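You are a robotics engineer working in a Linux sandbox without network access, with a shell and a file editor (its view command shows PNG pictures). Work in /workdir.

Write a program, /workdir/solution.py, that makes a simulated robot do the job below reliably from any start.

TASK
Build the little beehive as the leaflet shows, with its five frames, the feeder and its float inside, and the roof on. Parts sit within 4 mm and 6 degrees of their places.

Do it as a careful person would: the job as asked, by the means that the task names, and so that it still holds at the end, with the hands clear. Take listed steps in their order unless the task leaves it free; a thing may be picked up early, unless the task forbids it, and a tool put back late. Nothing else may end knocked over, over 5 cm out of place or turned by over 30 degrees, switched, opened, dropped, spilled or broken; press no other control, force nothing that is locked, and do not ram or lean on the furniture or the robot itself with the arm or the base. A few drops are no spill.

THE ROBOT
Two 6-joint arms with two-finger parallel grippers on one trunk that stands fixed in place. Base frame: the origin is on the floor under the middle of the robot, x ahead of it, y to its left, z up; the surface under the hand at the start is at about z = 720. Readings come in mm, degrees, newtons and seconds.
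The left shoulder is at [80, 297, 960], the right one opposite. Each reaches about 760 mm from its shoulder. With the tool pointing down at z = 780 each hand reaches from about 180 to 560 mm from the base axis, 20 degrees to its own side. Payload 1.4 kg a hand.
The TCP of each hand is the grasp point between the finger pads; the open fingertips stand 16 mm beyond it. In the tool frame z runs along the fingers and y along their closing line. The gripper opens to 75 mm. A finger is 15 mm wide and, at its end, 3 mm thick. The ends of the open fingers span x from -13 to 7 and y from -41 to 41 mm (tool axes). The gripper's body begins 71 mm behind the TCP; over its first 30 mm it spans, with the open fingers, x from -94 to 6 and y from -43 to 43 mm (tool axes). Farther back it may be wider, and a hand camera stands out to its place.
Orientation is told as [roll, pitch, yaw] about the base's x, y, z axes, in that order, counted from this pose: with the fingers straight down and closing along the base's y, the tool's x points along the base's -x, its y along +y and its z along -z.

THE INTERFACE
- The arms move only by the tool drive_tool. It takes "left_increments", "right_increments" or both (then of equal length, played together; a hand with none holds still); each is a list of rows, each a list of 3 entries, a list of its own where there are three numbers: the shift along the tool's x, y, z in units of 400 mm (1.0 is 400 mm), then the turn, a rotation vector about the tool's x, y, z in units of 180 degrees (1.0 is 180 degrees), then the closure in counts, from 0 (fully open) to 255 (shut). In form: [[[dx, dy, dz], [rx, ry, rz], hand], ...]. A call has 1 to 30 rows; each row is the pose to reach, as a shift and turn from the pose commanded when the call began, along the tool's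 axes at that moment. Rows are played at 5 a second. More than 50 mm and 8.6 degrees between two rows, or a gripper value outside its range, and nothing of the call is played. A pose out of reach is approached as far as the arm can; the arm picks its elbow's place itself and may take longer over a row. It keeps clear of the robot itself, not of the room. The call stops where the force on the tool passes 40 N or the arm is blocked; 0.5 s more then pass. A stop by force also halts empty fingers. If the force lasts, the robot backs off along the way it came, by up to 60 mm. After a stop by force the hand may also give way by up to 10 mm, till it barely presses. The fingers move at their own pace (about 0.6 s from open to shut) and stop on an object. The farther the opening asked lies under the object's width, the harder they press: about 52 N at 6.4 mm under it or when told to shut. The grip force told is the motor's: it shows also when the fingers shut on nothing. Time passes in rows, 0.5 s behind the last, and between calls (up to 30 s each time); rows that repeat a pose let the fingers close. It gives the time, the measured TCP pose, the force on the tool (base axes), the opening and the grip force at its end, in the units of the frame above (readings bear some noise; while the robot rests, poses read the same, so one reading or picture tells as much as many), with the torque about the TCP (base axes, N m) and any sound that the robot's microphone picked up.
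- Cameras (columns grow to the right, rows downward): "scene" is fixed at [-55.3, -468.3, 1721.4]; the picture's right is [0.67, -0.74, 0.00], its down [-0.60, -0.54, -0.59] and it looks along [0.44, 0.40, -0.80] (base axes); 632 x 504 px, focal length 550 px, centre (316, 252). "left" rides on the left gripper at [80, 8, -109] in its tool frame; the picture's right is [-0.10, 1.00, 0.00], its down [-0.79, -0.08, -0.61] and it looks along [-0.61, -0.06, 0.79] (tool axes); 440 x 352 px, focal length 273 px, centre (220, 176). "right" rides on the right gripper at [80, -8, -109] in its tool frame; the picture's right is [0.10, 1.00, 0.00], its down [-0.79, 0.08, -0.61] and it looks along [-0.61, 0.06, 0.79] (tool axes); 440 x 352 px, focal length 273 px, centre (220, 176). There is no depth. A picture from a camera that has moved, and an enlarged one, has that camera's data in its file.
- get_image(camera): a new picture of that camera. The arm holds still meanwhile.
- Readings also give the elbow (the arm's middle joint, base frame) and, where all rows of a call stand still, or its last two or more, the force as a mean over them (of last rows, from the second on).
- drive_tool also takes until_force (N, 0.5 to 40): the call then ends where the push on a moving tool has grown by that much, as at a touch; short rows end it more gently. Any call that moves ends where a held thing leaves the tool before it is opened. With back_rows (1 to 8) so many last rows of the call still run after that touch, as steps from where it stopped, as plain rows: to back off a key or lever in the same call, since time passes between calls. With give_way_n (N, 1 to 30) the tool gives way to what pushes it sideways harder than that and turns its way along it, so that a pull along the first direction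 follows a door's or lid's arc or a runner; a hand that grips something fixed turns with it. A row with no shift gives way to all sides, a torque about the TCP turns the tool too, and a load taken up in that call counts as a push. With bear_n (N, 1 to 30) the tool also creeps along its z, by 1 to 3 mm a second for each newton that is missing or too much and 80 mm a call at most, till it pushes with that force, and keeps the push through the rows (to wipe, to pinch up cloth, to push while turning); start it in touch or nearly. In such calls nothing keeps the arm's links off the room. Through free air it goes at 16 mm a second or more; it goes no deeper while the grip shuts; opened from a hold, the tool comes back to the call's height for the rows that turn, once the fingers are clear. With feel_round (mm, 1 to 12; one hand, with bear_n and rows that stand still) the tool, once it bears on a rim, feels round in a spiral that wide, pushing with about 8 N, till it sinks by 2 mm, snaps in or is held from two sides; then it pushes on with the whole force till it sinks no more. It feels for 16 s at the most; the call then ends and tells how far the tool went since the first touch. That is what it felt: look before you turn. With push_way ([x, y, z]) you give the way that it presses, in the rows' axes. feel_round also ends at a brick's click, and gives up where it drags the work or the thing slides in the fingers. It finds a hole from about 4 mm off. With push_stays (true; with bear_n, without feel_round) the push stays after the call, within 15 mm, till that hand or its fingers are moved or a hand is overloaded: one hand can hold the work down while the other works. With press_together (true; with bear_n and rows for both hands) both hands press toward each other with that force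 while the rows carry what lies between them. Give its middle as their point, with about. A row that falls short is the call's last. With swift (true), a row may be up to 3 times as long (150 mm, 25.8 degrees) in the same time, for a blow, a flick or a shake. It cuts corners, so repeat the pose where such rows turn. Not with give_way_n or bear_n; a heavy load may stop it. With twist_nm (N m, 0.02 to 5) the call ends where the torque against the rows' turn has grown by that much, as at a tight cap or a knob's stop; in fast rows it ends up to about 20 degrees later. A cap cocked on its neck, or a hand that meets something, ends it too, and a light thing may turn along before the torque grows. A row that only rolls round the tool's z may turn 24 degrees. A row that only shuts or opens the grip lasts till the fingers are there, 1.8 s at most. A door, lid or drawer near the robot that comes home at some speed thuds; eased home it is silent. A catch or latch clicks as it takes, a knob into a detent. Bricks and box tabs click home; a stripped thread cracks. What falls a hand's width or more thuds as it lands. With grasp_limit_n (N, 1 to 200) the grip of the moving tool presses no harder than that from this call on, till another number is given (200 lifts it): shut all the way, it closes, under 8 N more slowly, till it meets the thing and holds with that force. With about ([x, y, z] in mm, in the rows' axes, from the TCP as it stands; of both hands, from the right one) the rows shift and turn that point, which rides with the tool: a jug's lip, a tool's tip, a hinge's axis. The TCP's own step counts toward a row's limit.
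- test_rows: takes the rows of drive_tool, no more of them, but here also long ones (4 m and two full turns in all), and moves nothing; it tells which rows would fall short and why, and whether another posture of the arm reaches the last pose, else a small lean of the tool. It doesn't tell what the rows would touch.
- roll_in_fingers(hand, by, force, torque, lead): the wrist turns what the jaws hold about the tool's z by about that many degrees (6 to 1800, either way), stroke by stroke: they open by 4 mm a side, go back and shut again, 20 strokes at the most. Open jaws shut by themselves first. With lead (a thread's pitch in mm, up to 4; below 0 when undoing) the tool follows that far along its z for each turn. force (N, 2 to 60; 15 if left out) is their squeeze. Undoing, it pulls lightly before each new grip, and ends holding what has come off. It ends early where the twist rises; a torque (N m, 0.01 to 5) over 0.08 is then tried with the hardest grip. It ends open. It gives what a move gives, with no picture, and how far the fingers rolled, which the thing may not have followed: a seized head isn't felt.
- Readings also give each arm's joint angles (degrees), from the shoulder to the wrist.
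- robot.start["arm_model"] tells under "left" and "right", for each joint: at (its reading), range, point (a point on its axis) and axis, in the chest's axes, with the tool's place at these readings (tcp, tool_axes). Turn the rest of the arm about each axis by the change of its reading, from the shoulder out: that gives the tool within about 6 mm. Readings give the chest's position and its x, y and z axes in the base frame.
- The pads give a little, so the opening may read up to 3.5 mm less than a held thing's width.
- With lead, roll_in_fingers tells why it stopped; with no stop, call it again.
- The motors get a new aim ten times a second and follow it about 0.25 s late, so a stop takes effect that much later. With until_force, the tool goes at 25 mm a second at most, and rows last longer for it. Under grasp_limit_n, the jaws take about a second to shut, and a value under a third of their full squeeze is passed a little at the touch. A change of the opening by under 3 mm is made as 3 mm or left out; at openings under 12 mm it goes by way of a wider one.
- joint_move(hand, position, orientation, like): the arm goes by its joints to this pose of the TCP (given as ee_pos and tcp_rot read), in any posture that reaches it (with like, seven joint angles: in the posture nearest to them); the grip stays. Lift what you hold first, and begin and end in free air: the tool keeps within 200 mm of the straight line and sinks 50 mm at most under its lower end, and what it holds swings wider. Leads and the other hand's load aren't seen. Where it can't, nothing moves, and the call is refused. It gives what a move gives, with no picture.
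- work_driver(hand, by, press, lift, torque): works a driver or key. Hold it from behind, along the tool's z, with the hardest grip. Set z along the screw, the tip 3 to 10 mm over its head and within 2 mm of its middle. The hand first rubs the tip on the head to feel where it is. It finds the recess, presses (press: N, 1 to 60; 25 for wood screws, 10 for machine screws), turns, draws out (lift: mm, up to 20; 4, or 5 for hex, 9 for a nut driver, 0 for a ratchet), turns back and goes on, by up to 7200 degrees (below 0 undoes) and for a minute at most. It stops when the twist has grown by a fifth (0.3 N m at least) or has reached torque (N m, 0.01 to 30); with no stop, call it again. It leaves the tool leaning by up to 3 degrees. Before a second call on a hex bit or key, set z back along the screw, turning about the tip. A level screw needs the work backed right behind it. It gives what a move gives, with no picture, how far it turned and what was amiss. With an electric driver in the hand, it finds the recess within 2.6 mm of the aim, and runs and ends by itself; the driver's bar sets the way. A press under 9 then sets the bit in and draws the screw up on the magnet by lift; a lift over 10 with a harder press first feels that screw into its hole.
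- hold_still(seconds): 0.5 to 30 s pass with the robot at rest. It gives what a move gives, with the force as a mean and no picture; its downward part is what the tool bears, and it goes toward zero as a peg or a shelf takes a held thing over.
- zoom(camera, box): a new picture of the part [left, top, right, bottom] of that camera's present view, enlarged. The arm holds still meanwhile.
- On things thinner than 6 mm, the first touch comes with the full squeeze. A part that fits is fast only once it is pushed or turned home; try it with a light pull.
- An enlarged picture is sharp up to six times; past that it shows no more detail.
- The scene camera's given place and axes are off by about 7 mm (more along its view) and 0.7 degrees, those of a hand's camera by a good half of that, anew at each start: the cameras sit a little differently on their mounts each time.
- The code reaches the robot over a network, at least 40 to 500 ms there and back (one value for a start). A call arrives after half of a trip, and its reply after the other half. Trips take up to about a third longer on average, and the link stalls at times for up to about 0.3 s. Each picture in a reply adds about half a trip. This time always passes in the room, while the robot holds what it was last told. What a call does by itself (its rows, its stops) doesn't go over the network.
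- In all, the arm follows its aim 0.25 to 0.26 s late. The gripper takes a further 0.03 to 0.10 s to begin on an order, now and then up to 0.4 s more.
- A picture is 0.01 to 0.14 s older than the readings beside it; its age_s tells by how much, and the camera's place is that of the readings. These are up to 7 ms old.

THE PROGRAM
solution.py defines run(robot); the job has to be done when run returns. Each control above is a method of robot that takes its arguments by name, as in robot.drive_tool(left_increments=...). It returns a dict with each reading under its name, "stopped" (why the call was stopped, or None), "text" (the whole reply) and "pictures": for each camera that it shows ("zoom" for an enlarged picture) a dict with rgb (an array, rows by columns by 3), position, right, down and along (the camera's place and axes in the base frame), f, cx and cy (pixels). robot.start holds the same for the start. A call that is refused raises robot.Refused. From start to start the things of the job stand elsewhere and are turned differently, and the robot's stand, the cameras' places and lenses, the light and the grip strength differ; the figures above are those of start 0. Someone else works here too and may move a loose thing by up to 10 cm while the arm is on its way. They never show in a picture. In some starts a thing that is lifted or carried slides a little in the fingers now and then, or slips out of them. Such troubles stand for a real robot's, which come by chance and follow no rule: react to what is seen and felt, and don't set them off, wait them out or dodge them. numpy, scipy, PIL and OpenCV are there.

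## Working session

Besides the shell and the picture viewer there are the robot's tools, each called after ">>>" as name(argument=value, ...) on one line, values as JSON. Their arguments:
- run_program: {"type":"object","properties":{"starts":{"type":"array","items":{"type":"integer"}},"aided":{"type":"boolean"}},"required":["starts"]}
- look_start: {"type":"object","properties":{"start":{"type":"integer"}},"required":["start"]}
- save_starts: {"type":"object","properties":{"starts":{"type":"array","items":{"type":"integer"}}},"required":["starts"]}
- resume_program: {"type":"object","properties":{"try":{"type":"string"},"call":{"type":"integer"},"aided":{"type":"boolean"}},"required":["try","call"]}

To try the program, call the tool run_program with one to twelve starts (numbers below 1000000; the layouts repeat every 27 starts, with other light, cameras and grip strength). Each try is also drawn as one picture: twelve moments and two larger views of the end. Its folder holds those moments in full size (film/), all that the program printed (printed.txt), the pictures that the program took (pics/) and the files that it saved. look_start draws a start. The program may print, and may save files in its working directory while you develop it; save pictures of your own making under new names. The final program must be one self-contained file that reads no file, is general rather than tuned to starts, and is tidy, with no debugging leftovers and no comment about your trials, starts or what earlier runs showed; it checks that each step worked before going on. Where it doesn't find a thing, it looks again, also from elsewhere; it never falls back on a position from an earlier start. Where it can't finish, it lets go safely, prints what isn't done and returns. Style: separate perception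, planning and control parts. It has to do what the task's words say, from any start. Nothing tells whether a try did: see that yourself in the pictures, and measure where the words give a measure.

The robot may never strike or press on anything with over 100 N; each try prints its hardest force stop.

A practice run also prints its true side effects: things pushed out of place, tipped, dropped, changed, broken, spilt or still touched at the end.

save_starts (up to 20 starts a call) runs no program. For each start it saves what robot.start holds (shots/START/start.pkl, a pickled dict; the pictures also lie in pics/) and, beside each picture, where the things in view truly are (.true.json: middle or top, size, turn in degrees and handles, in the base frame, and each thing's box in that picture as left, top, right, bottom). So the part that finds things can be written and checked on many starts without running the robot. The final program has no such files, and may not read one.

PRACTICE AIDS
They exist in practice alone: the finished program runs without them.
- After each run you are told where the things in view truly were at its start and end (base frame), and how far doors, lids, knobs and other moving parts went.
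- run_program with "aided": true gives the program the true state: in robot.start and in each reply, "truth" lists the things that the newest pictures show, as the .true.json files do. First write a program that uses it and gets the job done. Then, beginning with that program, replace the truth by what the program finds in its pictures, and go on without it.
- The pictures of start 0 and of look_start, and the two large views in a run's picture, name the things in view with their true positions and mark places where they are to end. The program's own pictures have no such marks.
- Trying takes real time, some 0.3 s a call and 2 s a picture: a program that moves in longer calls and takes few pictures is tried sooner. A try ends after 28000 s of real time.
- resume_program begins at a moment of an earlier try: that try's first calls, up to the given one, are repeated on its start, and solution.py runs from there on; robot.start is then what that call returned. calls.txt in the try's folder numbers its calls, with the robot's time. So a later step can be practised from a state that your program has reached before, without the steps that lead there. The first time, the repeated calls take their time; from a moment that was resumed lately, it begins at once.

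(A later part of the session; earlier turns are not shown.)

```bash
cd /workdir; cat src/mb_handle.py
```

```text
from ma_scout import *

# ======================================================================================
# Control 3: handling a part. One hand works while the other one's camera watches.
# ======================================================================================


class Moved(Trouble):
    """A thing isn't where it was when the plan was made."""


class Missed(Trouble):
    """The fingers haven't found a thing where it was believed to be."""


class Jammed(Trouble):
    """The load has caught on something."""


class Berth:
    """Where a load is let go. Entry gives that pose as the belief now has it; base is the thing that takes the load.

    Stroke and rims are as in a step. A load that doesn't rest there goes the last of its way by itself.
    """

    def __init__(self, base, entry, stroke, rims=(), rests=True):
        self.base, self.entry, self.stroke, self.rims, self.rests = base, entry, stroke, rims, rests

    def above(self, height):
        return self.entry() @ shift(0, 0, height)

    def heights(self, thing):
        """How far the thing's corners are above where they will be at the entry."""
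        return (thing.corners - moved(self.entry(), thing.shape.corners))[:, 2]


class Handler:
    def __init__(self, belief, eyes, scout):
        self.belief, self.eyes, self.scout = belief, eyes, scout
        self.watcher = None

    # ---- looking

    def pictures(self, hand, thing, thorough=False):
        """Pictures of a thing from the working hand and from aside."""
        cameras = [self.watcher] * bool(self.watcher) + ["scene"] * (thorough or thing.name in SMALL or not self.watcher)
        return [self.eyes.take(hand.side)] + [self.eyes.take(camera, surrounds(thing, 35)) for camera in cameras]

    def look(self, hand, berth, unrest=0.0, thorough=False):
        """Looks at the load and its berth, each of which may have moved by this share of a slip or a nudge."""
        shaky = [thing for thing in (hand.load, berth.base) if thing is not None and thing.name not in RACKS]
        for thing in shaky:
            self.eyes.loosen(thing, unrest)
        return self.eyes.explain(self.pictures(hand, hand.load, thorough), shaky)

    def seek(self, hand, root, picture):
        """Finds a thing that has been moved on the bench."""
        log("NOTE seek", root.name)
        self.belief.lose(root)
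        if not self.eyes.find(picture, root):
            self.watcher, root.fallen = None, root.name in SMALL
            hand.rise(120)
            self.scout.locate([root])

    def shows_or_seek(self, hand, root, picture):
        """Seeks a loose thing that is missing in a picture; tells whether the picture says anything of it."""
        fit = self.eyes.explain([picture], [root])
        if fit.denies(self.belief.family(root)):
            self.seek(hand, root, picture)
        return fit.seen(self.belief.family(root))[1] >= 10

    def sight(self, hand, thing):
        """Makes sure that a thing is still where it was, by the other cameras if it is hidden from the hand's own."""
        root, before, tool, other = thing.line[-1], thing.pose, hand.pose, other_side(hand.side)
        if root.name in RACKS:
            self.eyes.look(hand.side)
            return
        self.eyes.loosen(root, 0.25)
        if not (self.shows_or_seek(hand, root, self.eyes.take(hand.side))
                or self.shows_or_seek(hand, root, self.eyes.take("scene", surrounds(root, 110)))):
            log("NOTE hidden", root.name)
            if self.scout.turn_to(other, root.middle, 380, 35):
                self.shows_or_seek(hand, root, self.eyes.take(other))
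            self.clear_for(hand.side, ())
        if (np.array(gap(before, thing.pose)) > (15, 8)).any():
            raise Moved(f"the {root.name} has been moved")
        if gap(tool, hand.pose)[0] > 15:
            raise Trouble(f"the {root.name} didn't show where the {hand.side} hand was to take it")

    # ---- sharing the room

    def clear_for(self, side, keep_off, stage=None):
        """Gets the other hand out of the way of these shapes, to watch the stage if there is one."""
        other, self.watcher = other_side(side), None
        for last_try in (False, True):
            try:
                if stage is None:
                    self.scout.park(other)
                elif self.scout.watch(other, stage, keep_off):
                    self.watcher = other
                return
            except NoWay:
                if last_try:
                    raise
                self.scout.park(side)

    def travel(self, hand, goal):
        """Goes by a clear way; the other hand leaves if it is what bars the way."""
        try:
            hand.travel(goal)
        except NoWay:
            self.clear_for(hand.side, ())
            hand.travel(goal)

    # ---- taking

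    def reach(self, hand, thing, tool, grips):
        """Brings the open fingers around a thing; the tool's pose is given in the thing's axes."""
        hand.grip(grips.opening)
        self.travel(hand, grips.back(thing.pose @ tool, HOVER))
        self.sight(hand, thing)
        hand.move((grips.back(thing.pose @ tool, 25), hand.SLOW))
        hand.learn(0.6)
        for _ in range(3):
            goal = thing.pose @ tool
            hand.move((grips.back(goal, 7), hand.SLOW), (goal, hand.CREEP))
            off = np.array(gap(hand.pose, goal))
            if (off < (7, 4)).all():
                hand.learn(0.5)
            self.eyes.look(hand.side)
            off = np.array(gap(hand.pose, thing.pose @ tool))
            log("reach", thing.name, tw(inv(thing.pose @ tool) @ hand.pose))
            if (off < (1.7, 1.5)).all():
                return
        if (off > (4.5, 4)).any():
            raise Missed(f"the {hand.side} hand can't get at the {thing.name}")

    def grasp(self, hand, thing, tool, grips):
        self.reach(hand, thing, tool, grips)
        hand.grip(0)
        if not -3.6 < hand.opening - grips.width < 2.5:
            hand.grip(grips.opening)
            raise Missed(f"the fingers didn't shut on the {thing.name}")

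    def take(self, hand, thing, plan):
        """Grips a thing and lifts it clear."""
        self.grasp(hand, thing, plan.open, plan.grips)
        self.belief.attach(thing, hand.model)
        hand.load, hand.hold = thing, hand.opening
        pads, skew = plan.held @ shift(0, 0, 10), gap(plan.open, plan.held)[1]
        self.belief.loosen(thing, spread(np.array([0.7, 1.5, 0.7]) + skew / 8, np.array([1, 0.7, 1]) + skew / 4), pads)
        self.belief.observe(thing, hand.model, inv(plan.held), spread((np.inf, 0.3, np.inf), (0.4, np.inf, 0.3)), pads)
        low, high = plan.grips.back(hand.pose, 10), plan.grips.back(hand.pose, HOVER)
        hand.move((low, hand.CREEP), (plan.sidestep @ low, hand.SLOW), (plan.sidestep @ high, hand.SLOW), jolt=0.1)
        self.eyes.look(hand.side, [thing])
        log("in hand", hand.opening, tw(inv(plan.held) @ inv(thing.local)))

    def let_go(self, hand, parent, leeway, aside=np.eye(4)):
        """Opens the fingers by this much and draws them off, stepping aside if one of them has no room to open."""
        thing, hand.load = hand.load, None
        self.belief.attach(thing, parent)
        start = aside @ hand.pose
        hand.grip(hand.hold + leeway, *zip((start, *way_off(start)), (hand.CREEP, hand.CREEP, hand.SLOW)))
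        hand.learn(0.8)

    # ---- setting down

    def align(self, hand, berth, height, tolerance, height_tolerance=2.2):
        """Brings the load straight above its entry, always coming from above so that the joints' friction acts alike."""
        thing = hand.load
        foot = thing.shape.corners[::2] if thing.shape.bounds[1, 2] > 100 else thing.shape.corners
        for share in (0.6, 0.45, 0.35, 0.35, 0.35):
            if not hand.lower(lifted(berth.entry(), height) @ inv(thing.local)):
                raise Jammed(f"the {thing.name} has caught on something")
            hand.learn(share)
            self.look(hand, berth)
            goal = lifted(berth.entry(), height)
            off = moved(thing.pose, foot) - moved(goal, foot)
            log("align", tw(inv(goal) @ thing.pose), "%.2f" % self.belief.doubt(thing, berth.base))
            if np.abs(off[:, :2] @ goal[:2, :2]).max() < tolerance and np.abs(off[:, 2]).max() < height_tolerance:
                return

    def pass_rim(self, hand, berth, rim, tolerance):
        """Gets the load past a narrow opening: straight if it will go, else by feeling round."""
        thing = hand.load
        for feel in (False, True, True):
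            self.align(hand, berth, rim + 3, tolerance)
            hand.move((lifted(berth.entry(), max(rim - 7, -0.5)) @ inv(thing.local), hand.CREEP), jolt=0.1)
            self.look(hand, berth, 0.1)
            log("pushed", tw(inv(berth.entry()) @ thing.pose))
            if feel and berth.heights(thing).max() >= rim - 2.8:
                hand.bear(5, feel=3)
                self.look(hand, berth, 0.1)
                log("felt", tw(inv(berth.entry()) @ thing.pose))
            if berth.heights(thing).max() < rim - 2.8:
                return
        raise Jammed(f"the {thing.name} won't go in")

    def seat(self, hand, berth):
        """Sets the load down on its seat, pressing only if it doesn't get there by itself."""
        thing = hand.load
        if berth.heights(thing).min() > 12:
            self.align(hand, berth, 4, 1.0)
        hand.move((lifted(berth.entry(), -1.5) @ inv(thing.local), hand.CREEP), jolt=0.1)
        for force in (5, 9, 14, 0):
            self.look(hand, berth, 0.1)
            log("down", tw(inv(berth.entry()) @ thing.pose))
            if berth.heights(thing).mean() < 2:
                return
            if force:
                hand.bear(force, feel=3 if force > 5 else None)
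        raise Jammed(f"the {thing.name} won't go home")

    def hover(self, hand, berth):
        """Holds the load still above its entry and makes sure of where both are."""
        thing = hand.load
        for _ in range(3):
            tools = np.array([berth.above(berth.stroke), berth.entry()]) @ inv(thing.local)
            if hand.model.slack(tools).min() < 0:
                raise NoWay(f"the {hand.side} hand can't reach the {thing.name}'s place as it holds it")
            self.travel(hand, tools[0])
            hand.move((tools[0] @ thing.local @ shift(0, 0, -4) @ inv(thing.local), hand.CREEP))
            hand.learn(0.6)
            fit = self.look(hand, berth, 0.25, thorough=True)
            if berth.base is not None and berth.base.name not in RACKS and fit.denies(self.belief.family(berth.base)):
                self.seek(hand, berth.base, fit.pictures[0])
            if gap(thing.pose, berth.above(berth.stroke))[0] < 20:
                return
        raise Trouble(f"the {thing.name}'s place keeps moving")

    def set_down(self, hand, berth):
        """Brings the load to where it can be let go."""
        thing = hand.load
        for last_try in (False, False, True):
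            self.hover(hand, berth)
            try:
                for rim, tolerance in berth.rims:
                    self.pass_rim(hand, berth, rim, tolerance)
                if berth.rests:
                    self.seat(hand, berth)
                elif not berth.rims:
                    self.align(hand, berth, 0, 1.0, 1.6)
                return
            except (Jammed, Blocked) as trouble:
                hand.rise(berth.stroke - berth.heights(thing).mean())
                if isinstance(trouble, Blocked):
                    self.clear_for(hand.side, ())
                if last_try:
                    raise
                print(trouble)

    def stand(self, thing, pose, doubt):
        """The thing stands on the bench at about this pose."""
        self.belief.put(thing, None, on_table(*pose[:2, 3], yaw_of(pose)), doubt * self.eyes.NUDGE + self.eyes.LEVEL)

    def set_on_bench(self, hand, spot, leeway):
        thing = hand.load
        self.travel(hand, lifted(spot, HOVER) @ inv(thing.local))
        self.eyes.look(hand.side, [thing])
        hand.move((lifted(spot, 6) @ inv(thing.local), hand.SLOW))
        hand.learn(0.7)
        hand.move((lifted(spot, 6) @ inv(thing.local), hand.SLOW), (lifted(spot, -2) @ inv(thing.local), hand.CREEP), jolt=0.1)
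        self.let_go(hand, None, leeway)
        self.stand(thing, thing.pose, 0.4)
        self.sight(hand, thing)

    def lay_down(self, hand):
        """Lowers the load onto whatever is under it, and lets it go."""
        hand.move((lifted(hand.pose, TABLE - 3 - hand.load.corners[:, 2].min()), hand.SLOW), until_force=8)
        self.let_go(hand, None, 14)

    # ---- finding a part that has left the fingers

    def refind(self, hand, thing, guesses, dark=False):
        """Finds a part at one of these guesses, looking from elsewhere if need be.

        If the first guess lies in the dark, pictures can't refine it, and it will do that the part shows at none of the others.
        """
        near = guesses[0][1] if guesses[0][0] is None else guesses[0][0].pose @ guesses[0][1]
        middle = moved(near, thing.shape.middle)
        for elevation, aside in ((None, 0), (80, 0), (55, 60), (55, -60)):
            if elevation is not None:
                self.belief.put(thing, *guesses[0])
                self.clear_for(hand.side, ())
                hand.grip(75)
                self.scout.turn_to(hand.side, middle, 300, elevation, bearing_from(hand.side, middle) + aside)
            shows, nowhere_else = self.eyes.choose(self.pictures(hand, thing, thorough=True), thing, guesses)
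            if dark and (gap(thing.pose, near)[0] < 12 if shows else nowhere_else and elevation is not None):
                return self.belief.put(thing, *guesses[0])
            if shows:
                return
        if thing.name not in LOOSE:
            self.belief.lose(thing)
            raise Lost(f"can't find the {thing.name}")
        self.belief.lose(thing, fallen=thing.name in SMALL)
        self.scout.locate([thing])
```

```bash
cd /workdir; cat src/m6_plan.py; cat dev/fake.py
```

```text
from m5_search import *

# ======================================================================================
# Planning 1: ways and viewpoints that are within reach and clear of everything
# ======================================================================================


def surface_points(shape, spacing):
    points, (shape, T) = [], shape.boxed(np.eye(4))
    for low, high in zip(shape.low, shape.high):
        grid = np.array(list(itertools.product(*(np.linspace(a, b, int(np.ceil((b - a) / spacing)) + 1) for a, b in zip(low, high)))))
        points.append(grid[((grid == low) | (grid == high)).any(1)])
    return moved(T, np.concatenate(points))


FINGER_POINTS = {sign: surface_points(shape, 12) for sign, shape in FINGERS.items()}
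PALM_POINTS = surface_points(PALM, 18)
LINK_POINTS = {k: surface_points(LINKS[k], 30) for k in (2, 3)}
SKIN = {shape: surface_points(shape, 9) for shape in SHAPES.values()}


def hand_points(opening):
    return np.concatenate([PALM_POINTS] + [FINGER_POINTS[sign] + [0, sign * opening / 2, 0] for sign in (-1, 1)])


def clearance(points, shapes, most=40.0):
    """Least distance of the points from the shapes, up to most."""
    low, high = points.min(0), points.max(0)
    for shape, T in shapes:
        corners = moved(T, shape.corners)
        reach = max(most, 0)
        if (corners.min(0) < high + reach).all() and (corners.max(0) > low - reach).all():
            local = (points - T[:3, 3]) @ T[:3, :3]
            near = local[((local > shape.bounds[0] - reach) & (local < shape.bounds[1] + reach)).all(1)]
            if len(near):
                most = min(most, shape.distance(near).min())
    return most


def joint_way(side, start, goal):
    """Tool poses on the straight way in joint space, without the start."""
    a, b = joint_angles(side, start), joint_angles(side, goal)
    count = int(np.ceil(max(np.abs(b - a).max() / 4, gap(start, goal)[0] / 25, 1)))
    return [tool_at(side, a + (b - a) * k / count) for k in range(1, count)] + [goal]


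def highest(arm, tool, height):
    """The tool raised straight up to this height, as far as the arm reaches."""
    rises = np.arange(10, height - tool[2, 3] + 10, 10)
    return lifted(tool, max(itertools.takewhile(lambda rise: arm.slack(lifted(tool, rise)) > 2, rises), default=0))


def tucked(side, pan, roll=0.0):
    """The hand high and near the shoulder."""
    return tool_at(side, [pan, -5, 80, 75, 0, roll])


PARKED = {"left": tucked("left", 70), "right": tucked("right", -70)}
TABLE_TOP = (Shape([((-500, 1500), (-1500, 1500), (0, TABLE), "table")], []), np.eye(4))
UNSEEN = Shape([((-500, 1500), (-1500, 1500), (0, TABLE + 150), "table"), ((520, 1500), (-1500, 1500), (0, TABLE + 320), "table")], [])


def surroundings(belief):
    """The fixed things that the belief doesn't hold; the leaflet can't stand where a small part lies."""
    rack = belief.things["runner rack"]
    if rack.lost:
        return TRUNK[1:] + [(UNSEEN, np.eye(4))]
    small = [thing for thing in belief.known() if thing.name in SMALL and thing.parent is None]
    behind = max([0] + [thing.corners[:, 0].max() + 10 - rack.pose[0, 3] - BACKDROP.low[0, 0] for thing in small])
    return TRUNK[1:] + [(BACKDROP, rack.pose @ shift(behind))]


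class Space:
    """What one arm, with its opening and a load in a grasp, has to keep clear of."""

    ARM_GAP = 42.0  # the robot lets its arms come no nearer to each other than about this

    def __init__(self, belief, side, opening, load=None, grasp=None, ignore=()):
        self.side, self.arm = side, belief.arms[side]
        carried = [] if load is None else belief.family(load)
        self.fixed = [TABLE_TOP] + surroundings(belief)
        self.fixed += [(thing.shape, thing.pose) for thing in belief.known() if thing not in carried and thing not in ignore]
        self.other_arm = [part for arm in belief.arms.values() if arm is not self.arm for part in arm.shapes()]
        self.bare_hand = hand_points(opening)
        self.hand = np.concatenate([self.bare_hand] + [moved(inv(load.pose @ grasp) @ thing.pose, SKIN[thing.shape]) for thing in carried])

    def points(self, tool):
        links = link_poses(shift(*SHOULDER[self.side]), joint_angles(self.side, tool))
        return np.concatenate([moved(tool, self.hand)] + [moved(links[k], local) for k, local in LINK_POINTS.items()])

    def room(self, tool, most=40.0):
        points = self.points(tool)
        room = min(clearance(points, self.fixed, most), clearance(points, self.other_arm, most + self.ARM_GAP) - self.ARM_GAP)
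        if clearance(points[:len(self.hand)], TRUNK) < 40:  # the robot guards its trunk by where it reads its hand to be
            room = min(room, clearance(moved(self.arm.command_for(tool), self.bare_hand), TRUNK, most + 4) - 4)
        return room

    def alone(self):
        """The same space, once the other arm has made way."""
        self.other_arm = []
        return self

    def _is_clear(self, way, margin):
        """Whether the way keeps a margin, which may be small only straight above its two ends."""
        along = np.r_[0, np.cumsum([np.linalg.norm((b - a)[:2, 3]) + 2 * gap(a, b)[1] for a, b in zip(way, way[1:])])]
        needed = np.minimum(self.room(way[0], 5) + 0.15 * along, self.room(way[-1], 5) + 0.15 * (along[-1] - along))
        order = np.argsort(np.abs(along - along[-1] / 2))
        return all(self.room(way[k], margin + 1) > min(needed[k] - 1.5, margin) for k in order)

    def _tucked_near(self, tool):
        pan, *_, roll = joint_angles(self.side, tool)
        return tucked(self.side, max(pan, -55) if self.side == "left" else min(pan, 55), roll)

    def _detours(self, start, goal, persistent):
        """Poses to pass through, and the margin to keep: the plainest first, and in the end some at random."""
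        for height, tucks in ((0, 0), (900, 0), (940, 0), (990, 0), (990, 1), (990, 2), (990, 3), (0, 1), (0, 3)):
            up, down = highest(self.arm, start, height), highest(self.arm, goal, height)
            yield [up] + [self._tucked_near(T) for bit, T in ((1, up), (2, down)) if tucks & bit] + [down], 16
        up, down = highest(self.arm, start, 990), highest(self.arm, goal, 990)
        ends = joint_angles(self.side, np.array([up, down]))
        for pan, rest in ((1, 0), (0, 1), (0.5, 0), (0.5, 1), (1, 0.4)):
            yield [up, tool_at(self.side, ends[0] + (ends[1] - ends[0]) * np.r_[pan, [rest] * 5]), down], 16
        chance = np.random.default_rng(0)
        for _ in range(150 * persistent):
            up, down = (highest(self.arm, T, T[2, 3] + chance.uniform(0, 150)) for T in (start, goal))
            ends = joint_angles(self.side, np.array([up, down]))
            via = chance.dirichlet((1, 1)) @ ends + chance.normal((0, -10, -5, 0, 0, 0), 18)
            yield [up, tool_at(self.side, np.clip(via, JOINT_LOW + 8, JOINT_HIGH - 8)), down], 9

    def route(self, start, goal, persistent=False):
        """Tool poses from the start to the goal, or None."""
        for stops, margin in self._detours(start, goal, persistent):
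            way = [start] + between(start, stops[0], 20, 5)
            way += [T for a, b in zip(stops, stops[1:]) for T in joint_way(self.side, a, b)] + between(stops[-1], goal, 20, 5)
            if (slack(joint_angles(self.side, np.array(stops[1:-1]).reshape(-1, 4, 4))) > 0).all() and self._is_clear(way, margin):
                return way[1:]
        return None


def viewpoints(belief, side, target, distance, elevation, bearing=None):
    """Tool poses from which the hand camera sees the target past the fingers, the best suited first."""
    arm = belief.arms[side]
    toward = target - SHOULDER[side]
    yaw, lean, tilt, far = (g.ravel() for g in np.meshgrid(np.arctan2(toward[1], toward[0]) / DEG + np.arange(-105, 106, 15),
                                                           np.arange(-40, 61, 10), np.arange(-45, 46, 15), distance * np.array([0.8, 1, 1.2, 1.45])))
    tools = turn("z", yaw) @ turn("x", tilt) @ turn("y", -lean) @ DOWN
    rays = (tools @ arm.mount)[:, :3, :3] @ (np.array([0, -0.3, 1]) / np.hypot(0.3, 1))
    cameras = target - rays * far[:, None]
    tools[:, :3, 3] = cameras - (tools @ arm.mount)[:, :3, 3]
    room = arm.slack(tools)
    cost = np.abs(np.arcsin(-rays[:, 2]) / DEG - elevation) + 40 * np.abs(np.log(far / distance)) + 0.05 * np.abs(tilt) - 0.3 * np.minimum(room, 20)
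    if bearing is not None:
        cost += 0.5 * np.abs((np.arctan2(rays[:, 1], rays[:, 0]) / DEG - bearing + 180) % 360 - 180)
    in_sight = cast(TRUNK, target, -rays)[1] < 0
    # With the wrist close above the shoulder, the readings tell too little about the arm's posture.
    unfolded = np.linalg.norm((tools @ [-HAND_OFFSET, 0, -HAND, 1])[:, :2] - SHOULDER[side][:2], axis=1) > 70
    good = (room > 6) & in_sight & unfolded & (tools[:, 2, 3] > TABLE + 190)
    return tools[good][np.argsort(cost[good])]


def arm_shapes(side, tool, opening):
    """What an arm takes up at this tool pose."""
    links = link_poses(shift(*SHOULDER[side]), joint_angles(side, tool))
    return hand_shapes(tool, opening) + [(shape, links[k]) for k, shape in LINKS.items()]


class Stage:
    """A part in a hand at the poses where it matters most, as the other hand's camera would see it."""

    IN_FINGERS = spread((3, 0.3, 3), (0.3, 4, 0.3))

    def __init__(self, belief, side, thing, grasp, poses, opening):
        still = [(other.shape, other.pose) for other in belief.known() if thing not in other.line] + TRUNK
        self.shape, self.grasp, self.poses = thing.shape, grasp, poses
        self.scenes = [still + [(thing.shape, pose)] + arm_shapes(side, pose @ grasp, opening) for pose in poses]
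        self.middle = np.mean([moved(pose, thing.shape.middle) for pose in poses], axis=0)

    def vagueness(self, eye):
        """How unsure (mm) the part's corners stay when it is seen from this point."""
        every = max(1, len(self.shape.points) // 150)
        points, along = self.shape.points[::every], self.shape.along[::every]
        corners = np.concatenate([adjoint(shift(*-corner) @ self.grasp)[:3] for corner in self.shape.corners])
        total = 0.0
        for pose, shapes in zip(self.poses, self.scenes):
            rays = moved(pose, points) - eye
            across = np.cross(rays @ pose[:3, :3], along) / np.linalg.norm(rays, axis=1)[:, None]
            rows = np.c_[across, np.cross(points, across)][cast(shapes, eye, rays)[0] > 0.996] @ adjoint(self.grasp)
            cov = np.linalg.inv(np.diag(self.IN_FINGERS ** -2.0) + 0.3 * every * rows.T @ rows)
            total += np.sqrt(((corners @ cov) * corners).sum(1).max())
        return total / len(self.poses)
"fake.py 'seeds': whole job on a kinematic robot with perfect sight; seeds <14 are real layouts, others mixed at random"
from lab import *
import m5_search,m9_hand
LAY={0:(475,370,(484,187,179),(434,-365,111),(557,755,158),(309,352,83),(348,-11,87),(317,80)),
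1:(525,220,(493,47,-81),(501,-523,0),(494,624,47),(337,242,118),(354,-188,128),(379,-272)),
2:(475,370,(422,183,97),(467,-373,83),(513,765,152),(291,600,76),(291,-266,68),(279,21)),
3:(425,320,(405,141,170),(469,-437,159),(574,742,25),(230,274,112),(276,-260,18),(224,-64)),
4:(425,320,(440,144,-95),(507,-397,149),(474,719,162),(240,375,27),(282,-68,34),(243,-163)),
5:(375,170,(312,15,-86),(446,-585,10),(442,559,63),(193,360,149),(247,-288,90),(489,-77)),
7:(475,170,(466,-29,178),(459,-542,93),(500,566,128),(296,374,107),(285,4,83),(375,-320)),
8:(375,220,(419,46,-100),(261,-518,100),(373,632,35),(186,230,114),(215,-296,151),(189,-32)),
10:(525,220,(539,45,-83),(533,-466,173),(456,598,8),(321,324,87),(335,-220,65),(343,103)),
11:(475,270,(470,98,-95),(393,-457,67),(458,654,38),(276,157,50),(378,-124,101),(311,-133)),
12:(425,320,(377,170,-18),(428,-424,152),(415,719,64),(255,539,88),(319,-147,-1),(294,-18)),
13:(375,320,(372,140,-88),(400,-424,116),(331,718,96),(205,145,99),(262,-97,132),(232,-186))}
def lay_out(b,seed):
    rng=np.random.default_rng(seed);K=list(LAY)
    X,Y=LAY[seed][:2] if seed in LAY else (rng.choice([375,375,425,475,525]),rng.choice([170,220,270,320,370]))
    put=lambda n,*p:b.put(b.things[n],None,on_table(*p),spread(.1,.1))
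    put('runner rack',X,Y);put('wall rack',X,Y+83.1);put('frame rack',X+30,Y-342.3)
    for j,n in enumerate(LOOSE):
        for _ in range(999):
            if seed in LAY: put(n,*LAY[seed][2+j]);break
            L=LAY[rng.choice(K)];p=L[2+j];b.things[n].lost=True;O=bystanders(b,None);s=(6,6) if n=='floor' else (10,40)
            put(n,p[0]-L[0]+X+rng.normal()*s[0],p[1]-L[1]+Y+rng.normal()*s[1],p[2]+rng.normal()*3+180*rng.integers(2) if n=='floor' else rng.uniform(0,180))
            P=moved(b.things[n].pose,SKIN[b.things[n].shape])[:,:2]
            if min(ground_distance(P,o).min() for o in O)>(3 if n=='floor' else 20) and b.things[n].middle[0]>max(182,X-206) and P[:,0].min()>X-245 and (n=='floor' or min(np.linalg.norm(b.things[n].middle[:2]-SHOULDER[k][:2]) for k in SIDES)<685): break
    return X,Y
class FakeFit:
    pictures=[None]
    def denies(s,t): return False
    def shows(s,t): return True
    def seen(s,t): return .9,99
class Fake:
    class Refused(Exception): pass
    def __init__(s,start): s.start=start;s.n=0;s.cmd={k:tool_reading(start,k) for k in SIDES};s.open={k:75. for k in SIDES};s.truth=[];s.hits={}
    def drive_tool(s,**a):
        s.n+=1;side='left' if 'left_increments' in a else 'right';rows=a[side+'_increments'];c0=last=s.cmd[side];b=s.B.belief;arm=b.arms[side];h=s.B.hands[side];old=arm.reading
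        assert 1<=len(rows)<=30
        for r in rows:
            T=c0@step(np.r_[np.array(r[0])*400,np.array(r[1])*np.pi]);d,an=gap(last,T);assert d<50 and an<8.6,(d,an);last=T
            if d>1:
                arm.reading=T;arm.refresh();sp=h.space();sl=slack(joint_angles(side,T))
                if sl<-.5: s.hit('limit',sl)
                if clearance(moved(T,sp.bare_hand),TRUNK,5)<0: s.hit('body',clearance(moved(T,sp.bare_hand),TRUNK,5))
                if clearance(sp.points(arm.pose),sp.other_arm,50)<47: s.hit('ARM',clearance(sp.points(arm.pose),sp.other_arm,50)-47)
                if h.load is not None and h.load.corners[:,2].min()<TABLE+3 and room_to_ends(b,h.load.corners)<5: s.hit('END',room_to_ends(b,h.load.corners))
                if not(h.closure==255 and h.load is None):
                    v=sp.room(arm.pose,1) if h.load is None else min(clearance(sp.points(arm.pose),sp.fixed[1:],1)+(0 if d>15 else 30),clearance(sp.points(arm.pose),sp.other_arm,1))
                    if v<-2.5: s.hit(blame(b,sp,arm.pose),v)
        s.cmd[side]=arm.reading=last;arm.refresh();want=75*(1-rows[-1][2]/255)
        if h.load is not None and want<1: want=s.open[side]
        elif want<1:
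            K=b.known();w=s.open[side]/2;sh=[(t.shape,t.pose) for t in K];P=[[moved(arm.pose,(x,g*w,z)) for x in(-5,0,5) for z in(2,8,12,15)] for g in(-1,1)]
            want=max(0,2*w-sum(min(cast(sh,p,-g*arm.pose[None,:3,1])[0][0] for p in Q) for g,Q in zip((-1,1),P))-.8)
            if want>2 and s.plan_w: want=s.plan_w-.8
        arm.reading=old;arm.refresh();s.open[side]=want
        R=(last@inv(DOWN))[:3,:3];rpy=np.array([np.arctan2(R[2,1],R[2,2]),-np.arcsin(R[2,0]),np.arctan2(R[1,0],R[0,0])])/DEG
        return {side+'_ee_pos':last[:3,3],side+'_tcp_rot':rpy,side+'_grip_width':want,side+'_force':[0,0,0],'stopped':None,'text':''}
    def hit(s,k,v):
        if k=='backdrop/load' and s.step in('roof','crown board') and v>-25: return
        if s.step.startswith('runner') and 'wall/hand' in k and v>-3.6: return
        key=(k,s.step,*[f.name for f in traceback.extract_stack() if 'src' in f.filename][-5:-2]);s.hits[key]=min(s.hits.get(key,0),round(float(v)))
def choose(s,p,t,g): s.belief.put(t,*g[0]);return True,True
Eyes.take=lambda *a,**k:None;Eyes.explain=lambda *a,**k:FakeFit();Eyes.choose=choose
_grasp=Handler.grasp
def grasp(s,hand,thing,tool,grips): hand.robot.plan_w=grips.width;_grasp(s,hand,thing,tool,grips);hand.robot.plan_w=0
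Handler.grasp=grasp
def setup(seed):
    LIVE[0]=False;st=list(LAY)[seed%len(LAY)] if seed not in LAY else seed
    r=ROBOT[0]=Fake(pickle.load(open(f'/workdir/shots/{st}/start.pkl','rb')));B=r.B=Builder(r);r.plan_w=0;r.step=''
    fs=sorted(glob.glob('/workdir/runs/02[34]_start%d/cp*.pkl'%st),key=lambda f:int(f.split('cp')[-1][:-4]));old=pickle.load(open(fs[1],'rb'))[1].belief
    for k in SIDES:
        a=B.belief.arms[k];a.errors=old.arms[k].errors;a.base.local=old.arms[k].base.local;r.cmd[k]=a.reading=B.hands[k].command=a.command_for(PARKED[k]);a.refresh()
    return B,r,lay_out(B.belief,seed)
def job(seed,verbose=False):
    B,r,XY=setup(seed);out=[];t0=time.time();b=B.belief
    def lg(*a):
        if verbose and a[0] not in('reach','align','pushed','down','in hand','placed'): log(*a)
        if a[0] in('PRINT','aside') or a[0]=='site' and a[1]>1: out.append('%s[%s]'%(r.step[:7],' '.join(str(x.round().astype(int)) if isinstance(x,np.ndarray) else str(x) for x in a[a[0]=='PRINT':] if x is not None and not isinstance(x,list))))
    builtins.log=lg;mc_build.print=mb_handle.print=lambda *a:lg('PRINT',*a);ok='ok'
    for s in STEPS:
        r.step=s.name
        try: B.do(s)
        except Trouble as e: wire(B,None);pickle.dump(B,open(f'/tmp/fail{seed}.pkl','wb'));ok='FAIL %s %s'%(s.name,np.r_[b.things[s.name].pose[:2,3],yaw_of(b.things[s.name].pose)].round());break
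    out=[o for k,o in enumerate(out) if o not in out[:k]]
    print(seed,ok,'%d,%d'%XY,'%.0fs'%(time.time()-t0),r.n,*(out if ok!='ok' or verbose or r.hits or 'all' in sys.argv else [o for o in out if 'site' not in o and 'aside ' not in o]),r.hits or '',flush=True)
    return B
if __name__=='__main__':
    for seed in eval(sys.argv[1]): job(seed,'v' in sys.argv)
```

```bash
cd /workdir; ls shots; ls shots/18 shots/18/*; cat shots/18/pics/*scene*.true.json | head -c 5000; grep -n "def true_layout" -A25 dev/dbg.py; ls runs/053_start18; cat runs/053_start18/printed.txt
```

```text
0
1
10
11
12
13
14
15
16
17
18
19
2
20
21
22
23
24
25
3
4
5
6
7
8
9
shots/18/start.pkl

shots/18:
pics
start.pkl

shots/18/pics:
000_left.json
000_left.png
000_left.true.json
000_right.json
000_right.png
000_right.true.json
000_scene.json
000_scene.png
000_scene.true.json
{"time_s": 0.0, "things": [{"name": "hive floor", "centre": [398.0, 156.0, 785.0], "size": [234.0, 212.0, 130.0], "yaw": 0.0, "tilt": 0, "foot_top_z": [720.0, 850.0], "box": [286, 153, 447, 269]}, {"name": "hive end wall", "centre": [475.0, 530.0, 785.0], "size": [10.0, 138.0, 115.0], "yaw": -90.0, "tilt": 0, "foot_top_z": [728.0, 843.0], "box": [184, 235, 286, 313]}, {"name": "hive end wall", "centre": [475.0, 493.0, 785.0], "size": [10.0, 138.0, 115.0], "yaw": -90.0, "tilt": 0, "foot_top_z": [728.0, 843.0], "box": [198, 225, 297, 301]}, {"name": "hive front wall", "centre": [475.0, 450.0, 785.0], "size": [198.0, 23.0, 115.0], "yaw": 0.0, "tilt": 0, "foot_top_z": [728.0, 843.0], "box": [193, 214, 327, 293]}, {"name": "hive back wall", "centre": [475.0, 397.0, 785.0], "size": [198.0, 23.0, 115.0], "yaw": 0.0, "tilt": 0, "foot_top_z": [728.0, 843.0], "box": [211, 203, 339, 277]}, {"name": "notched runner", "centre": [475.0, 353.0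, 743.0], "size": [180.0, 4.0, 30.0], "yaw": 0.0, "tilt": 0, "foot_top_z": [728.0, 758.0], "box": [339, 259, 343, 272]}, {"name": "notched runner", "centre": [475.0, 320.0, 743.0], "size": [180.0, 4.0, 30.0], "yaw": 0.0, "tilt": 0, "foot_top_z": [728.0, 758.0], "box": [339, 251, 350, 265]}, {"name": "comb frame", "centre": [505.0, -22.0, 774.0], "size": [20.0, 138.0, 93.0], "yaw": -90.0, "tilt": 0, "foot_top_z": [728.0, 821.0], "box": [312, 151, 378, 197]}, {"name": "comb frame", "centre": [505.0, -62.0, 774.0], "size": [20.0, 138.0, 93.0], "yaw": -90.0, "tilt": 0, "foot_top_z": [728.0, 821.0], "box": [318, 146, 383, 192]}, {"name": "comb frame", "centre": [505.0, -102.0, 774.0], "size": [20.0, 138.0, 93.0], "yaw": -90.0, "tilt": 0, "foot_top_z": [728.0, 821.0], "box": [325, 142, 388, 186]}, {"name": "comb frame", "centre": [505.0, -142.0, 774.0], "size": [20.0, 138.0, 93.0], "yaw": -90.0, "tilt": 0, "foot_top_z": [728.0, 821.0], "box": [331, 138, 393, 181]}, {"name": "comb frame", "centre": [505.0, -182.0, 774.0], "size": [20.0, 138.0, 93.0], "yaw": -90.0, "tilt": 0, "foot_top_z": [728.0, 821.0], "box": [337, 135, 397, 177]}, {"name": "syrup feeder", "centre": [505.0, -222.0, 774.0], "size": [22.0, 138.0, 93.0], "yaw": -90.0, "tilt": 0, "foot_top_z": [728.0, 821.0], "box": [342, 131, 402, 172]}, {"name": "feeder float", "centre": [301.0, -84.0, 726.0], "size": [12.0, 96.0, 12.0], "yaw": -32.0, "tilt": 0, "foot_top_z": [720.0, 732.0], "box": [429, 192, 464, 205]}, {"name": "entrance block", "centre": [550.0, 560.0, 735.0], "size": [80.0, 12.0, 30.0], "yaw": 4.0, "tilt": 0, "foot_top_z": [720.0, 750.0], "box": [147, 303, 207, 334]}, {"name": "crown board", "centre": [502.0, 695.0, 734.0], "size": [232.0, 172.0, 28.0], "yaw": 168.0, "tilt": 0, "foot_top_z": [720.0, 748.0],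 "box": [21, 324, 278, 467]}]}20:def true_layout(start,extra=()):
21-    th=truth_of(start,extra);x,y=min(th['notched runner'],key=lambda c:c[1])[:2];c=list(th['hive floor'])[0]
22-    L={'floor':on_table(c[0],c[1],c[3])@shift(0,19,0),'wall rack':on_table(x,y+83.1),'runner rack':on_table(x,y),'frame rack':on_table(x+30,y-342.3)}
23-    for n,s,e in (('crown board','crown board',0),('hive roof','roof',0),('entrance block','entrance block',0),('feeder float','float',90),('feed hole cork','cork',0)):
24-        if n in th: c=list(th[n])[0];L[s]=on_table(c[0],c[1],c[3]+e)
25-    return L
26-def init_truth(b,start,extra=(),mm=1.,deg=1.):
27-    for n,T in true_layout(start,extra).items(): b.put(b.things[n],None,T,spread((mm,mm,.1),(.03,.03,deg)))
calls.txt
film
film.png
pics
printed.txt
solution.py
no way to set the entrance block aside
no way to set the entrance block aside
no way to set the entrance block aside
no way to set the entrance block aside
no way to set the entrance block aside
no way to set the entrance block aside
no way to set the entrance block aside
no way to set the entrance block aside
giving up, the entrance block isn't in its place; not done: entrance block, runner 1, runner 2, frame 1, frame 2, frame 3, frame 4, frame 5, feeder, float, crown board, cork, roof
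```

```bash
cd /workdir; cat src/m2_shapes.py
```

```text
from m1_base import *

# ======================================================================================
# Shapes of the kit and of the robot: unions of boxes. A part's origin is the middle of its
# foot, x runs along it, z is up. The hive's front is its -y side.
# ======================================================================================

# Colour of a top and of a side face as (red - green, blue - green, brightness), all logarithmic
# and counted from the table's colour, and the spread of the first two.
MATERIALS = {
    "table": ((0, 0, 0), (0, 0, -0.5), 0.045),
    "white": ((-0.04, 0.03, 0.33), (0, -0.02, -0.22), 0.05),
    "blue": ((-0.35, 0.34, -0.19), (-0.28, 0.30, -0.67), 0.08),
    "wood": ((0.31, -0.23, -0.35), (0.34, -0.28, -0.72), 0.06),
    "pine": ((0.15, -0.35, 0.07), (0.19, -0.39, -0.54), 0.065),
    "cork": ((0.21, -0.31, 0.0), (0.24, -0.35, -0.55), 0.065),
    "comb": ((0.33, -0.84, -1.0), (0.33, -0.84, -1.3), 0.16),
    "green": ((-0.52, -0.30, -0.26), (-0.49, -0.38, -1.04), 0.11),
    "felt": ((-0.26, -0.11, -0.41), (-0.25, -0.11, -0.56), 0.055),
    "red": ((0.74, -0.05, -0.25), (0.75, -0.09, -0.65), 0.11),
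    "steel": ((-0.05, 0.08, 0.1), (0.10, -0.07, -0.7), 0.13),
    "paint": ((-0.05, 0.11, -0.6), (-0.05, 0.11, -1.1), 0.07),
    "robot": ((-0.05, 0.09, -0.8), (-0.05, 0.09, -1.1), 0.07),
}
MATERIAL = {name: k for k, name in enumerate(MATERIALS)}
COLOUR = np.array([m[:2] for m in MATERIALS.values()], np.float32)
COLOUR_SPREAD = np.array([m[2] for m in MATERIALS.values()], np.float32)
SAMPLE_STEP = 1.5


class Shape:
    """Boxes, and samples of the edges that a camera can see on them."""

    def __init__(self, boxes, lines=None):
        spans = np.array([b[:3] for b in boxes], float)
        self.low, self.high = spans.min(2), spans.max(2)
        self.material = np.array([MATERIAL[b[3]] for b in boxes])
        self._enclose(np.r_[self.low, self.high])
        runs = list(self._box_edges()) if lines is None else [self._line(*line) for line in lines]
        runs = [run for run in runs if len(run[0])]
        self.points = np.concatenate([run[0] for run in runs] + [np.zeros((0, 3))])
        self.along = np.concatenate([np.tile(run[1], (len(run[0]), 1)) for run in runs] + [np.zeros((0, 3))])
        self.edge = np.repeat(np.arange(len(runs)), [len(run[0]) for run in runs]).astype(int)

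    def _enclose(self, points):
        self.bounds = np.array([points.min(0), points.max(0)])
        self.middle = self.bounds.mean(0)
        self.corners = np.array(list(itertools.product(*self.bounds.T)))

    @staticmethod
    def _line(a, b):
        a, b = np.array(a, float), np.array(b, float)
        length = np.linalg.norm(b - a)
        count = max(1, round(length / SAMPLE_STEP))
        return a + np.outer((np.arange(count) + 0.5) / count, b - a), (b - a) / length

    def _box_edges(self):
        """The stretches of the boxes' edges where the surface of the union bends."""
        for low, high in zip(self.low, self.high):
            for axis, su, sv in itertools.product(range(3), (-1, 1), (-1, 1)):
                u, v = np.eye(3)[(axis + 1) % 3] * su, np.eye(3)[(axis + 2) % 3] * sv
                start = np.where(u + v > 0, high, low)
                points, along = self._line(start, np.where(np.arange(3) == axis, high, start))
                beside, other, across = (self.distance(points + 0.05 * d) <= 0 for d in (u - v, v - u, u + v))
                convex, concave = ~(beside | other | across), across & (beside != other)
                rounding = 0.15 * (u + v) * convex[:, None]
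                yield (points - rounding)[convex | concave], along

    def distance(self, points):
        """Distance of points from the shape, below zero inside."""
        out = np.maximum(self.low - points[:, None], points[:, None] - self.high)
        return (np.linalg.norm(np.maximum(out, 0), axis=2) + np.minimum(out.max(2), 0)).min(1)

    def boxed(self, T):
        """The shape that holds the boxes and its pose, if this one has pose T."""
        return self, T


class Toppled(Shape):
    """A former shape, turned by a yaw and tipped over onto the bench with its top toward +x; axes are its former ones."""

    def __init__(self, former, tilt, yaw=0):
        T = turn("y", tilt) @ turn("z", yaw)
        self._enclose(moved(T, former.points))
        self.former, self.axes = former, shift(*-self.middle[:2], -self.bounds[0, 2]) @ T
        self.points, self.along = moved(self.axes, former.points), former.along @ T[:3, :3].T
        self.edge, self.material = former.edge, former.material
        self._enclose(self.points)

    def distance(self, points):
        return self.former.distance(moved(inv(self.axes), points))

    def boxed(self, T):
        return self.former.boxed(T @ self.axes)


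def block(half_x, half_y, z, material):
    return [((-half_x, half_x), (-half_y, half_y), z, material)]


def mirrored(boxes, axes):
    for axis in axes:
        k = "xy".index(axis)
        boxes = boxes + [b[:k] + ((-b[k][0], -b[k][1]),) + b[k + 1:] for b in boxes]
    return boxes


def ring(radius, z, sides=24):
    rim = moved_ring(radius, z, sides)
    return list(zip(rim, np.roll(rim, 1, axis=0)))


def moved_ring(radius, z, sides):
    return turn("z", np.arange(sides) * 360 / sides)[:, :3] @ [radius, 0, z, 1]


def disc(radius, z, material):
    return [b for a in np.arange(9, 90, 12) * DEG for b in block(radius * np.cos(a), radius * np.sin(a), z, material)]


FLOOR_TOP, POST_TOP, WALL_HEIGHT = 14.7, 129.7, 115.0
END_WALL_X, LONG_WALL_Y, SLOT_Y = 106.3, 76.3, 12.05
LEDGE_TOP, SLOT_BOTTOM, NOTCH_BOTTOM, LUG_BOTTOM = 87.9, 78.2, 20.0, 85.5


def floor_boxes():
    z = (FLOOR_TOP, POST_TOP)
    post = [((101.3, 117), (71.3, 87), z, "wood"), ((95.4, 101.3), (81.7, 87), z, "wood"),
            ((111.7, 117), (65.4, 71.3), z, "wood"), ((95.4, 100.7), (65.4, 70.7), z, "wood")]
    holder = [((40.6, 47.9), (-101, -83.5), (FLOOR_TOP, 30.3), "wood"),
              ((34.3, 40.6), (-101, -95.9), (FLOOR_TOP, 30.3), "wood")]
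    landing = [((-70, 70), (-125.2, -87), (0, FLOOR_TOP), "wood")]
    return block(117, 87, (0, FLOOR_TOP), "wood") + landing + mirrored(post, "xy") + mirrored(holder, "x")


def long_wall_boxes(material):
    z = (67.9, LEDGE_TOP)
    ledge = [((-92.5, 92.5), (-9.9, -5), z, "pine"), ((-92.5, 92.5), (-18, -14.2), z, "pine"),
             ((-90.7, 90.7), (-14.2, -9.9), (z[0], SLOT_BOTTOM), "pine")]
    return block(99, 5, (0, WALL_HEIGHT), material) + ledge + mirrored([((90.7, 92.5), (-14.2, -9.9), z, "pine")], "x")


def runner_boxes():
    teeth = [((max(-90, x - 7.2), min(90, x + 7.2)), (-1.9, 1.9), (NOTCH_BOTTOM, 30), "steel") for x in range(-90, 91, 30)]
    return block(90, 1.9, (0, NOTCH_BOTTOM), "steel") + teeth


SHAPES = {
    "floor": Shape(floor_boxes()),
    "end wall": Shape(block(69, 5, (0, WALL_HEIGHT), "white")),
    "back wall": Shape(long_wall_boxes("white")),
    "front wall": Shape(long_wall_boxes("blue")),
    "entrance block": Shape(block(40, 6, (8.6, 30), "red") + mirrored([((10.2, 40), (-6, 6), (0, 8.6), "red")], "x")),
    "runner": Shape(runner_boxes()),
    "frame": Shape(block(69, 7, (LUG_BOTTOM, 93), "pine") + block(49, 1.5, (6, LUG_BOTTOM), "comb") + block(49, 7, (-0.5, 6), "pine")
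                   + mirrored([((49, 55), (-10, 10), (-0.5, 84.6), "pine")], "x")),
    "feeder": Shape(block(52, 8, (0, 4), "green") + mirrored([((-54.3, 54.3), (8, 11), (0, 92.8), "green")], "y")
                    + mirrored([((52, 54.3), (-8, 8), (0, 92.8), "green"), ((54.3, 69), (-7, 7), (LUG_BOTTOM, 92.8), "green")], "x")),
    "float": Shape(block(48, 6, (0, 12), "pine")),
    "crown board": Shape(block(116, 86, (5.2, 11.2), "pine") + mirrored([((43.2, 56.8), (-60, 60), (11.2, 28), "wood")], "x")),
    "cork": Shape(disc(17, (11, 24), "cork") + disc(12, (0, 11), "cork"), ring(16.8, 23.9) + ring(16.8, 11.3) + ring(11.5, 0.4)),
    "roof": Shape(block(127, 97, (0, 48.5), "felt") + block(90, 9, (48.5, 68), "wood")),
    "wall rack": Shape([((-113, 113), (-13.7, 141.3), (0, 35.5), "wood")]),
    "runner rack": Shape([((-104, 104), (-10.5, 44), (0, 17.5), "wood")]),
    "frame rack": Shape([((-69, 69), (-220.4, 18.7), (0, 17.3), "wood")]),
}

# The other ways in which a small part may lie after a fall.
SHAPES["cork leaning"] = Toppled(SHAPES["cork"], 60)
SHAPES["cork on its side"] = Toppled(SHAPES["cork"], 90)
SHAPES["cork upside down"] = Toppled(SHAPES["cork on its side"], 90)
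SHAPES["entrance block on end"] = Toppled(SHAPES["entrance block"], 90)
SHAPES["entrance block upside down"] = Toppled(SHAPES["entrance block on end"], 90)
SHAPES["entrance block on its side"] = Toppled(SHAPES["entrance block on end"], 90, 90)

# How far a part strays in its seat (standard deviations: mm along, and degrees about, its axes).
PLAY = {
    "end wall": ((1.2, 0.3, 0.1), (0.25, 0.1, 0.2)), "back wall": ((1.2, 0.3, 0.1), (0.25, 0.1, 0.2)),
    "front wall": ((1.2, 0.3, 0.1), (0.25, 0.1, 0.2)), "entrance block": ((0.5, 0.9, 0.1), (0.5, 0.1, 0.8)),
    "runner": ((0.4, 0.3, 0.15), (1.0, 0.1, 0.1)), "frame": ((1.4, 0.6, 0.2), (0.4, 0.1, 0.5)),
    "feeder": ((1.4, 0.6, 0.2), (0.4, 0.1, 0.5)), "float": ((2.5, 1.2, 1), (0.5, 0.5, 1)),
    "crown board": ((1, 1, 0.2), (0.1, 0.1, 0.5)), "cork": ((0.7, 0.7, 0.5), (0.5, 0.5, 0.5)), "roof": ((2, 2, 0.5), (0.2, 0.2, 1)),
}

# What stands in each rack: name, kind and the place of its slot.
RACKS = {
    "wall rack": [("back wall", "back wall", 0), ("front wall", "front wall", 53.1),
                  ("end wall 1", "end wall", 90.3), ("end wall 2", "end wall", 127.4)],
    "runner rack": [("runner 1", "runner", 0), ("runner 2", "runner", 33)],
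    "frame rack": [(f"frame {k + 1}", "frame", -40.05 * k) for k in range(5)] + [("feeder", "feeder", -200.25)],
}
RACK_SEAT = 8.0
# Counted from the runner rack: the bench's front edge, its ends, and the space that is left to the leaflet and the props.
BENCH_FRONT, BENCH_ENDS = -250.0, (-925.0, 565.0)
BACKDROP = Shape([((125 + 0.45 * z, 600), (-560, 60), (z, z + 50), "table") for z in range(0, 300, 50)]
                 + [((230, 600), (-900, -560), (0, 300), "table")], [])
SMALL = ("entrance block", "float", "cork")
LOOSE = ("floor", "roof", "crown board") + SMALL
KIND = {name: kind for slots in RACKS.values() for name, kind, _ in slots} | {name: name for name in LOOSE}


def finger_thickness(height):
    return 3.2 + 0.21 * height if height < 28 else min(30.0, 9.1 + 0.5 * (height - 28))


def finger_shape(sign):
    """A finger in tool axes, counted from its pad: a stack of boxes, with its straight edges as lines."""
    heights = (0, 2, 4, 7, 10, 14, 18, 23, 28, 35, 43, 52, 61, 75, 87)
    boxes = [((-6.5 - 0.95 * (a + b) / 2 if b <= 61 else -94, 6.5), (0, sign * finger_thickness((a + b) / 2)),
              (16 - b, 16 - a), "robot") for a, b in zip(heights, heights[1:])]
    return Shape(boxes, [])


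FINGERS = {sign: finger_shape(sign) for sign in (-1, 1)}
PALM = Shape([((-94, 9), (-44, 44), (-105, -62), "robot"), ((-80, -8), (-36, 36), (-200, -105), "robot"),
              ((-150, -80), (-36, 36), (-200, -130), "robot"), ((-14, 72), (-10, 10), (-136, -116), "robot"),
              ((68, 102), (-24, 24), (-138, -103), "robot")], [])
LINKS = {1: Shape([((-40, 40), (-45, 45), (-45, UPPER_ARM + 40), "robot")], []),
         2: Shape([((-100, 35), (-45, 45), (-40, 60), "robot"), ((-92, -28), (-36, 36), (60, FOREARM + 35), "robot")], []),
         3: Shape([((-45, 45), (-45, 45), (-35, WRIST + 35), "robot")], [])}
PLATFORM_FRONT = 163.0
PLATFORM_BOX = [((-80, PLATFORM_FRONT), (-428, 428), (796, 859), "paint")]
PLATFORM = Shape(PLATFORM_BOX, [])
PLATFORM_EDGE = Shape(PLATFORM_BOX, [((PLATFORM_FRONT, -400, 858.9), (PLATFORM_FRONT, 400, 858.9))])
POSTS = Shape([((-72, -18), (-27, 27), (860, 1500), "robot")] + mirrored([((10, 110), (250, 350), (860, 1000), "robot")], "y"), [])
TRUNK = [(PLATFORM, np.eye(4)), (POSTS, np.eye(4))]


def hand_shapes(tool, opening):
    return [(PALM, tool)] + [(FINGERS[sign], tool @ shift(0, sign * opening / 2, 0)) for sign in (-1, 1)]
```

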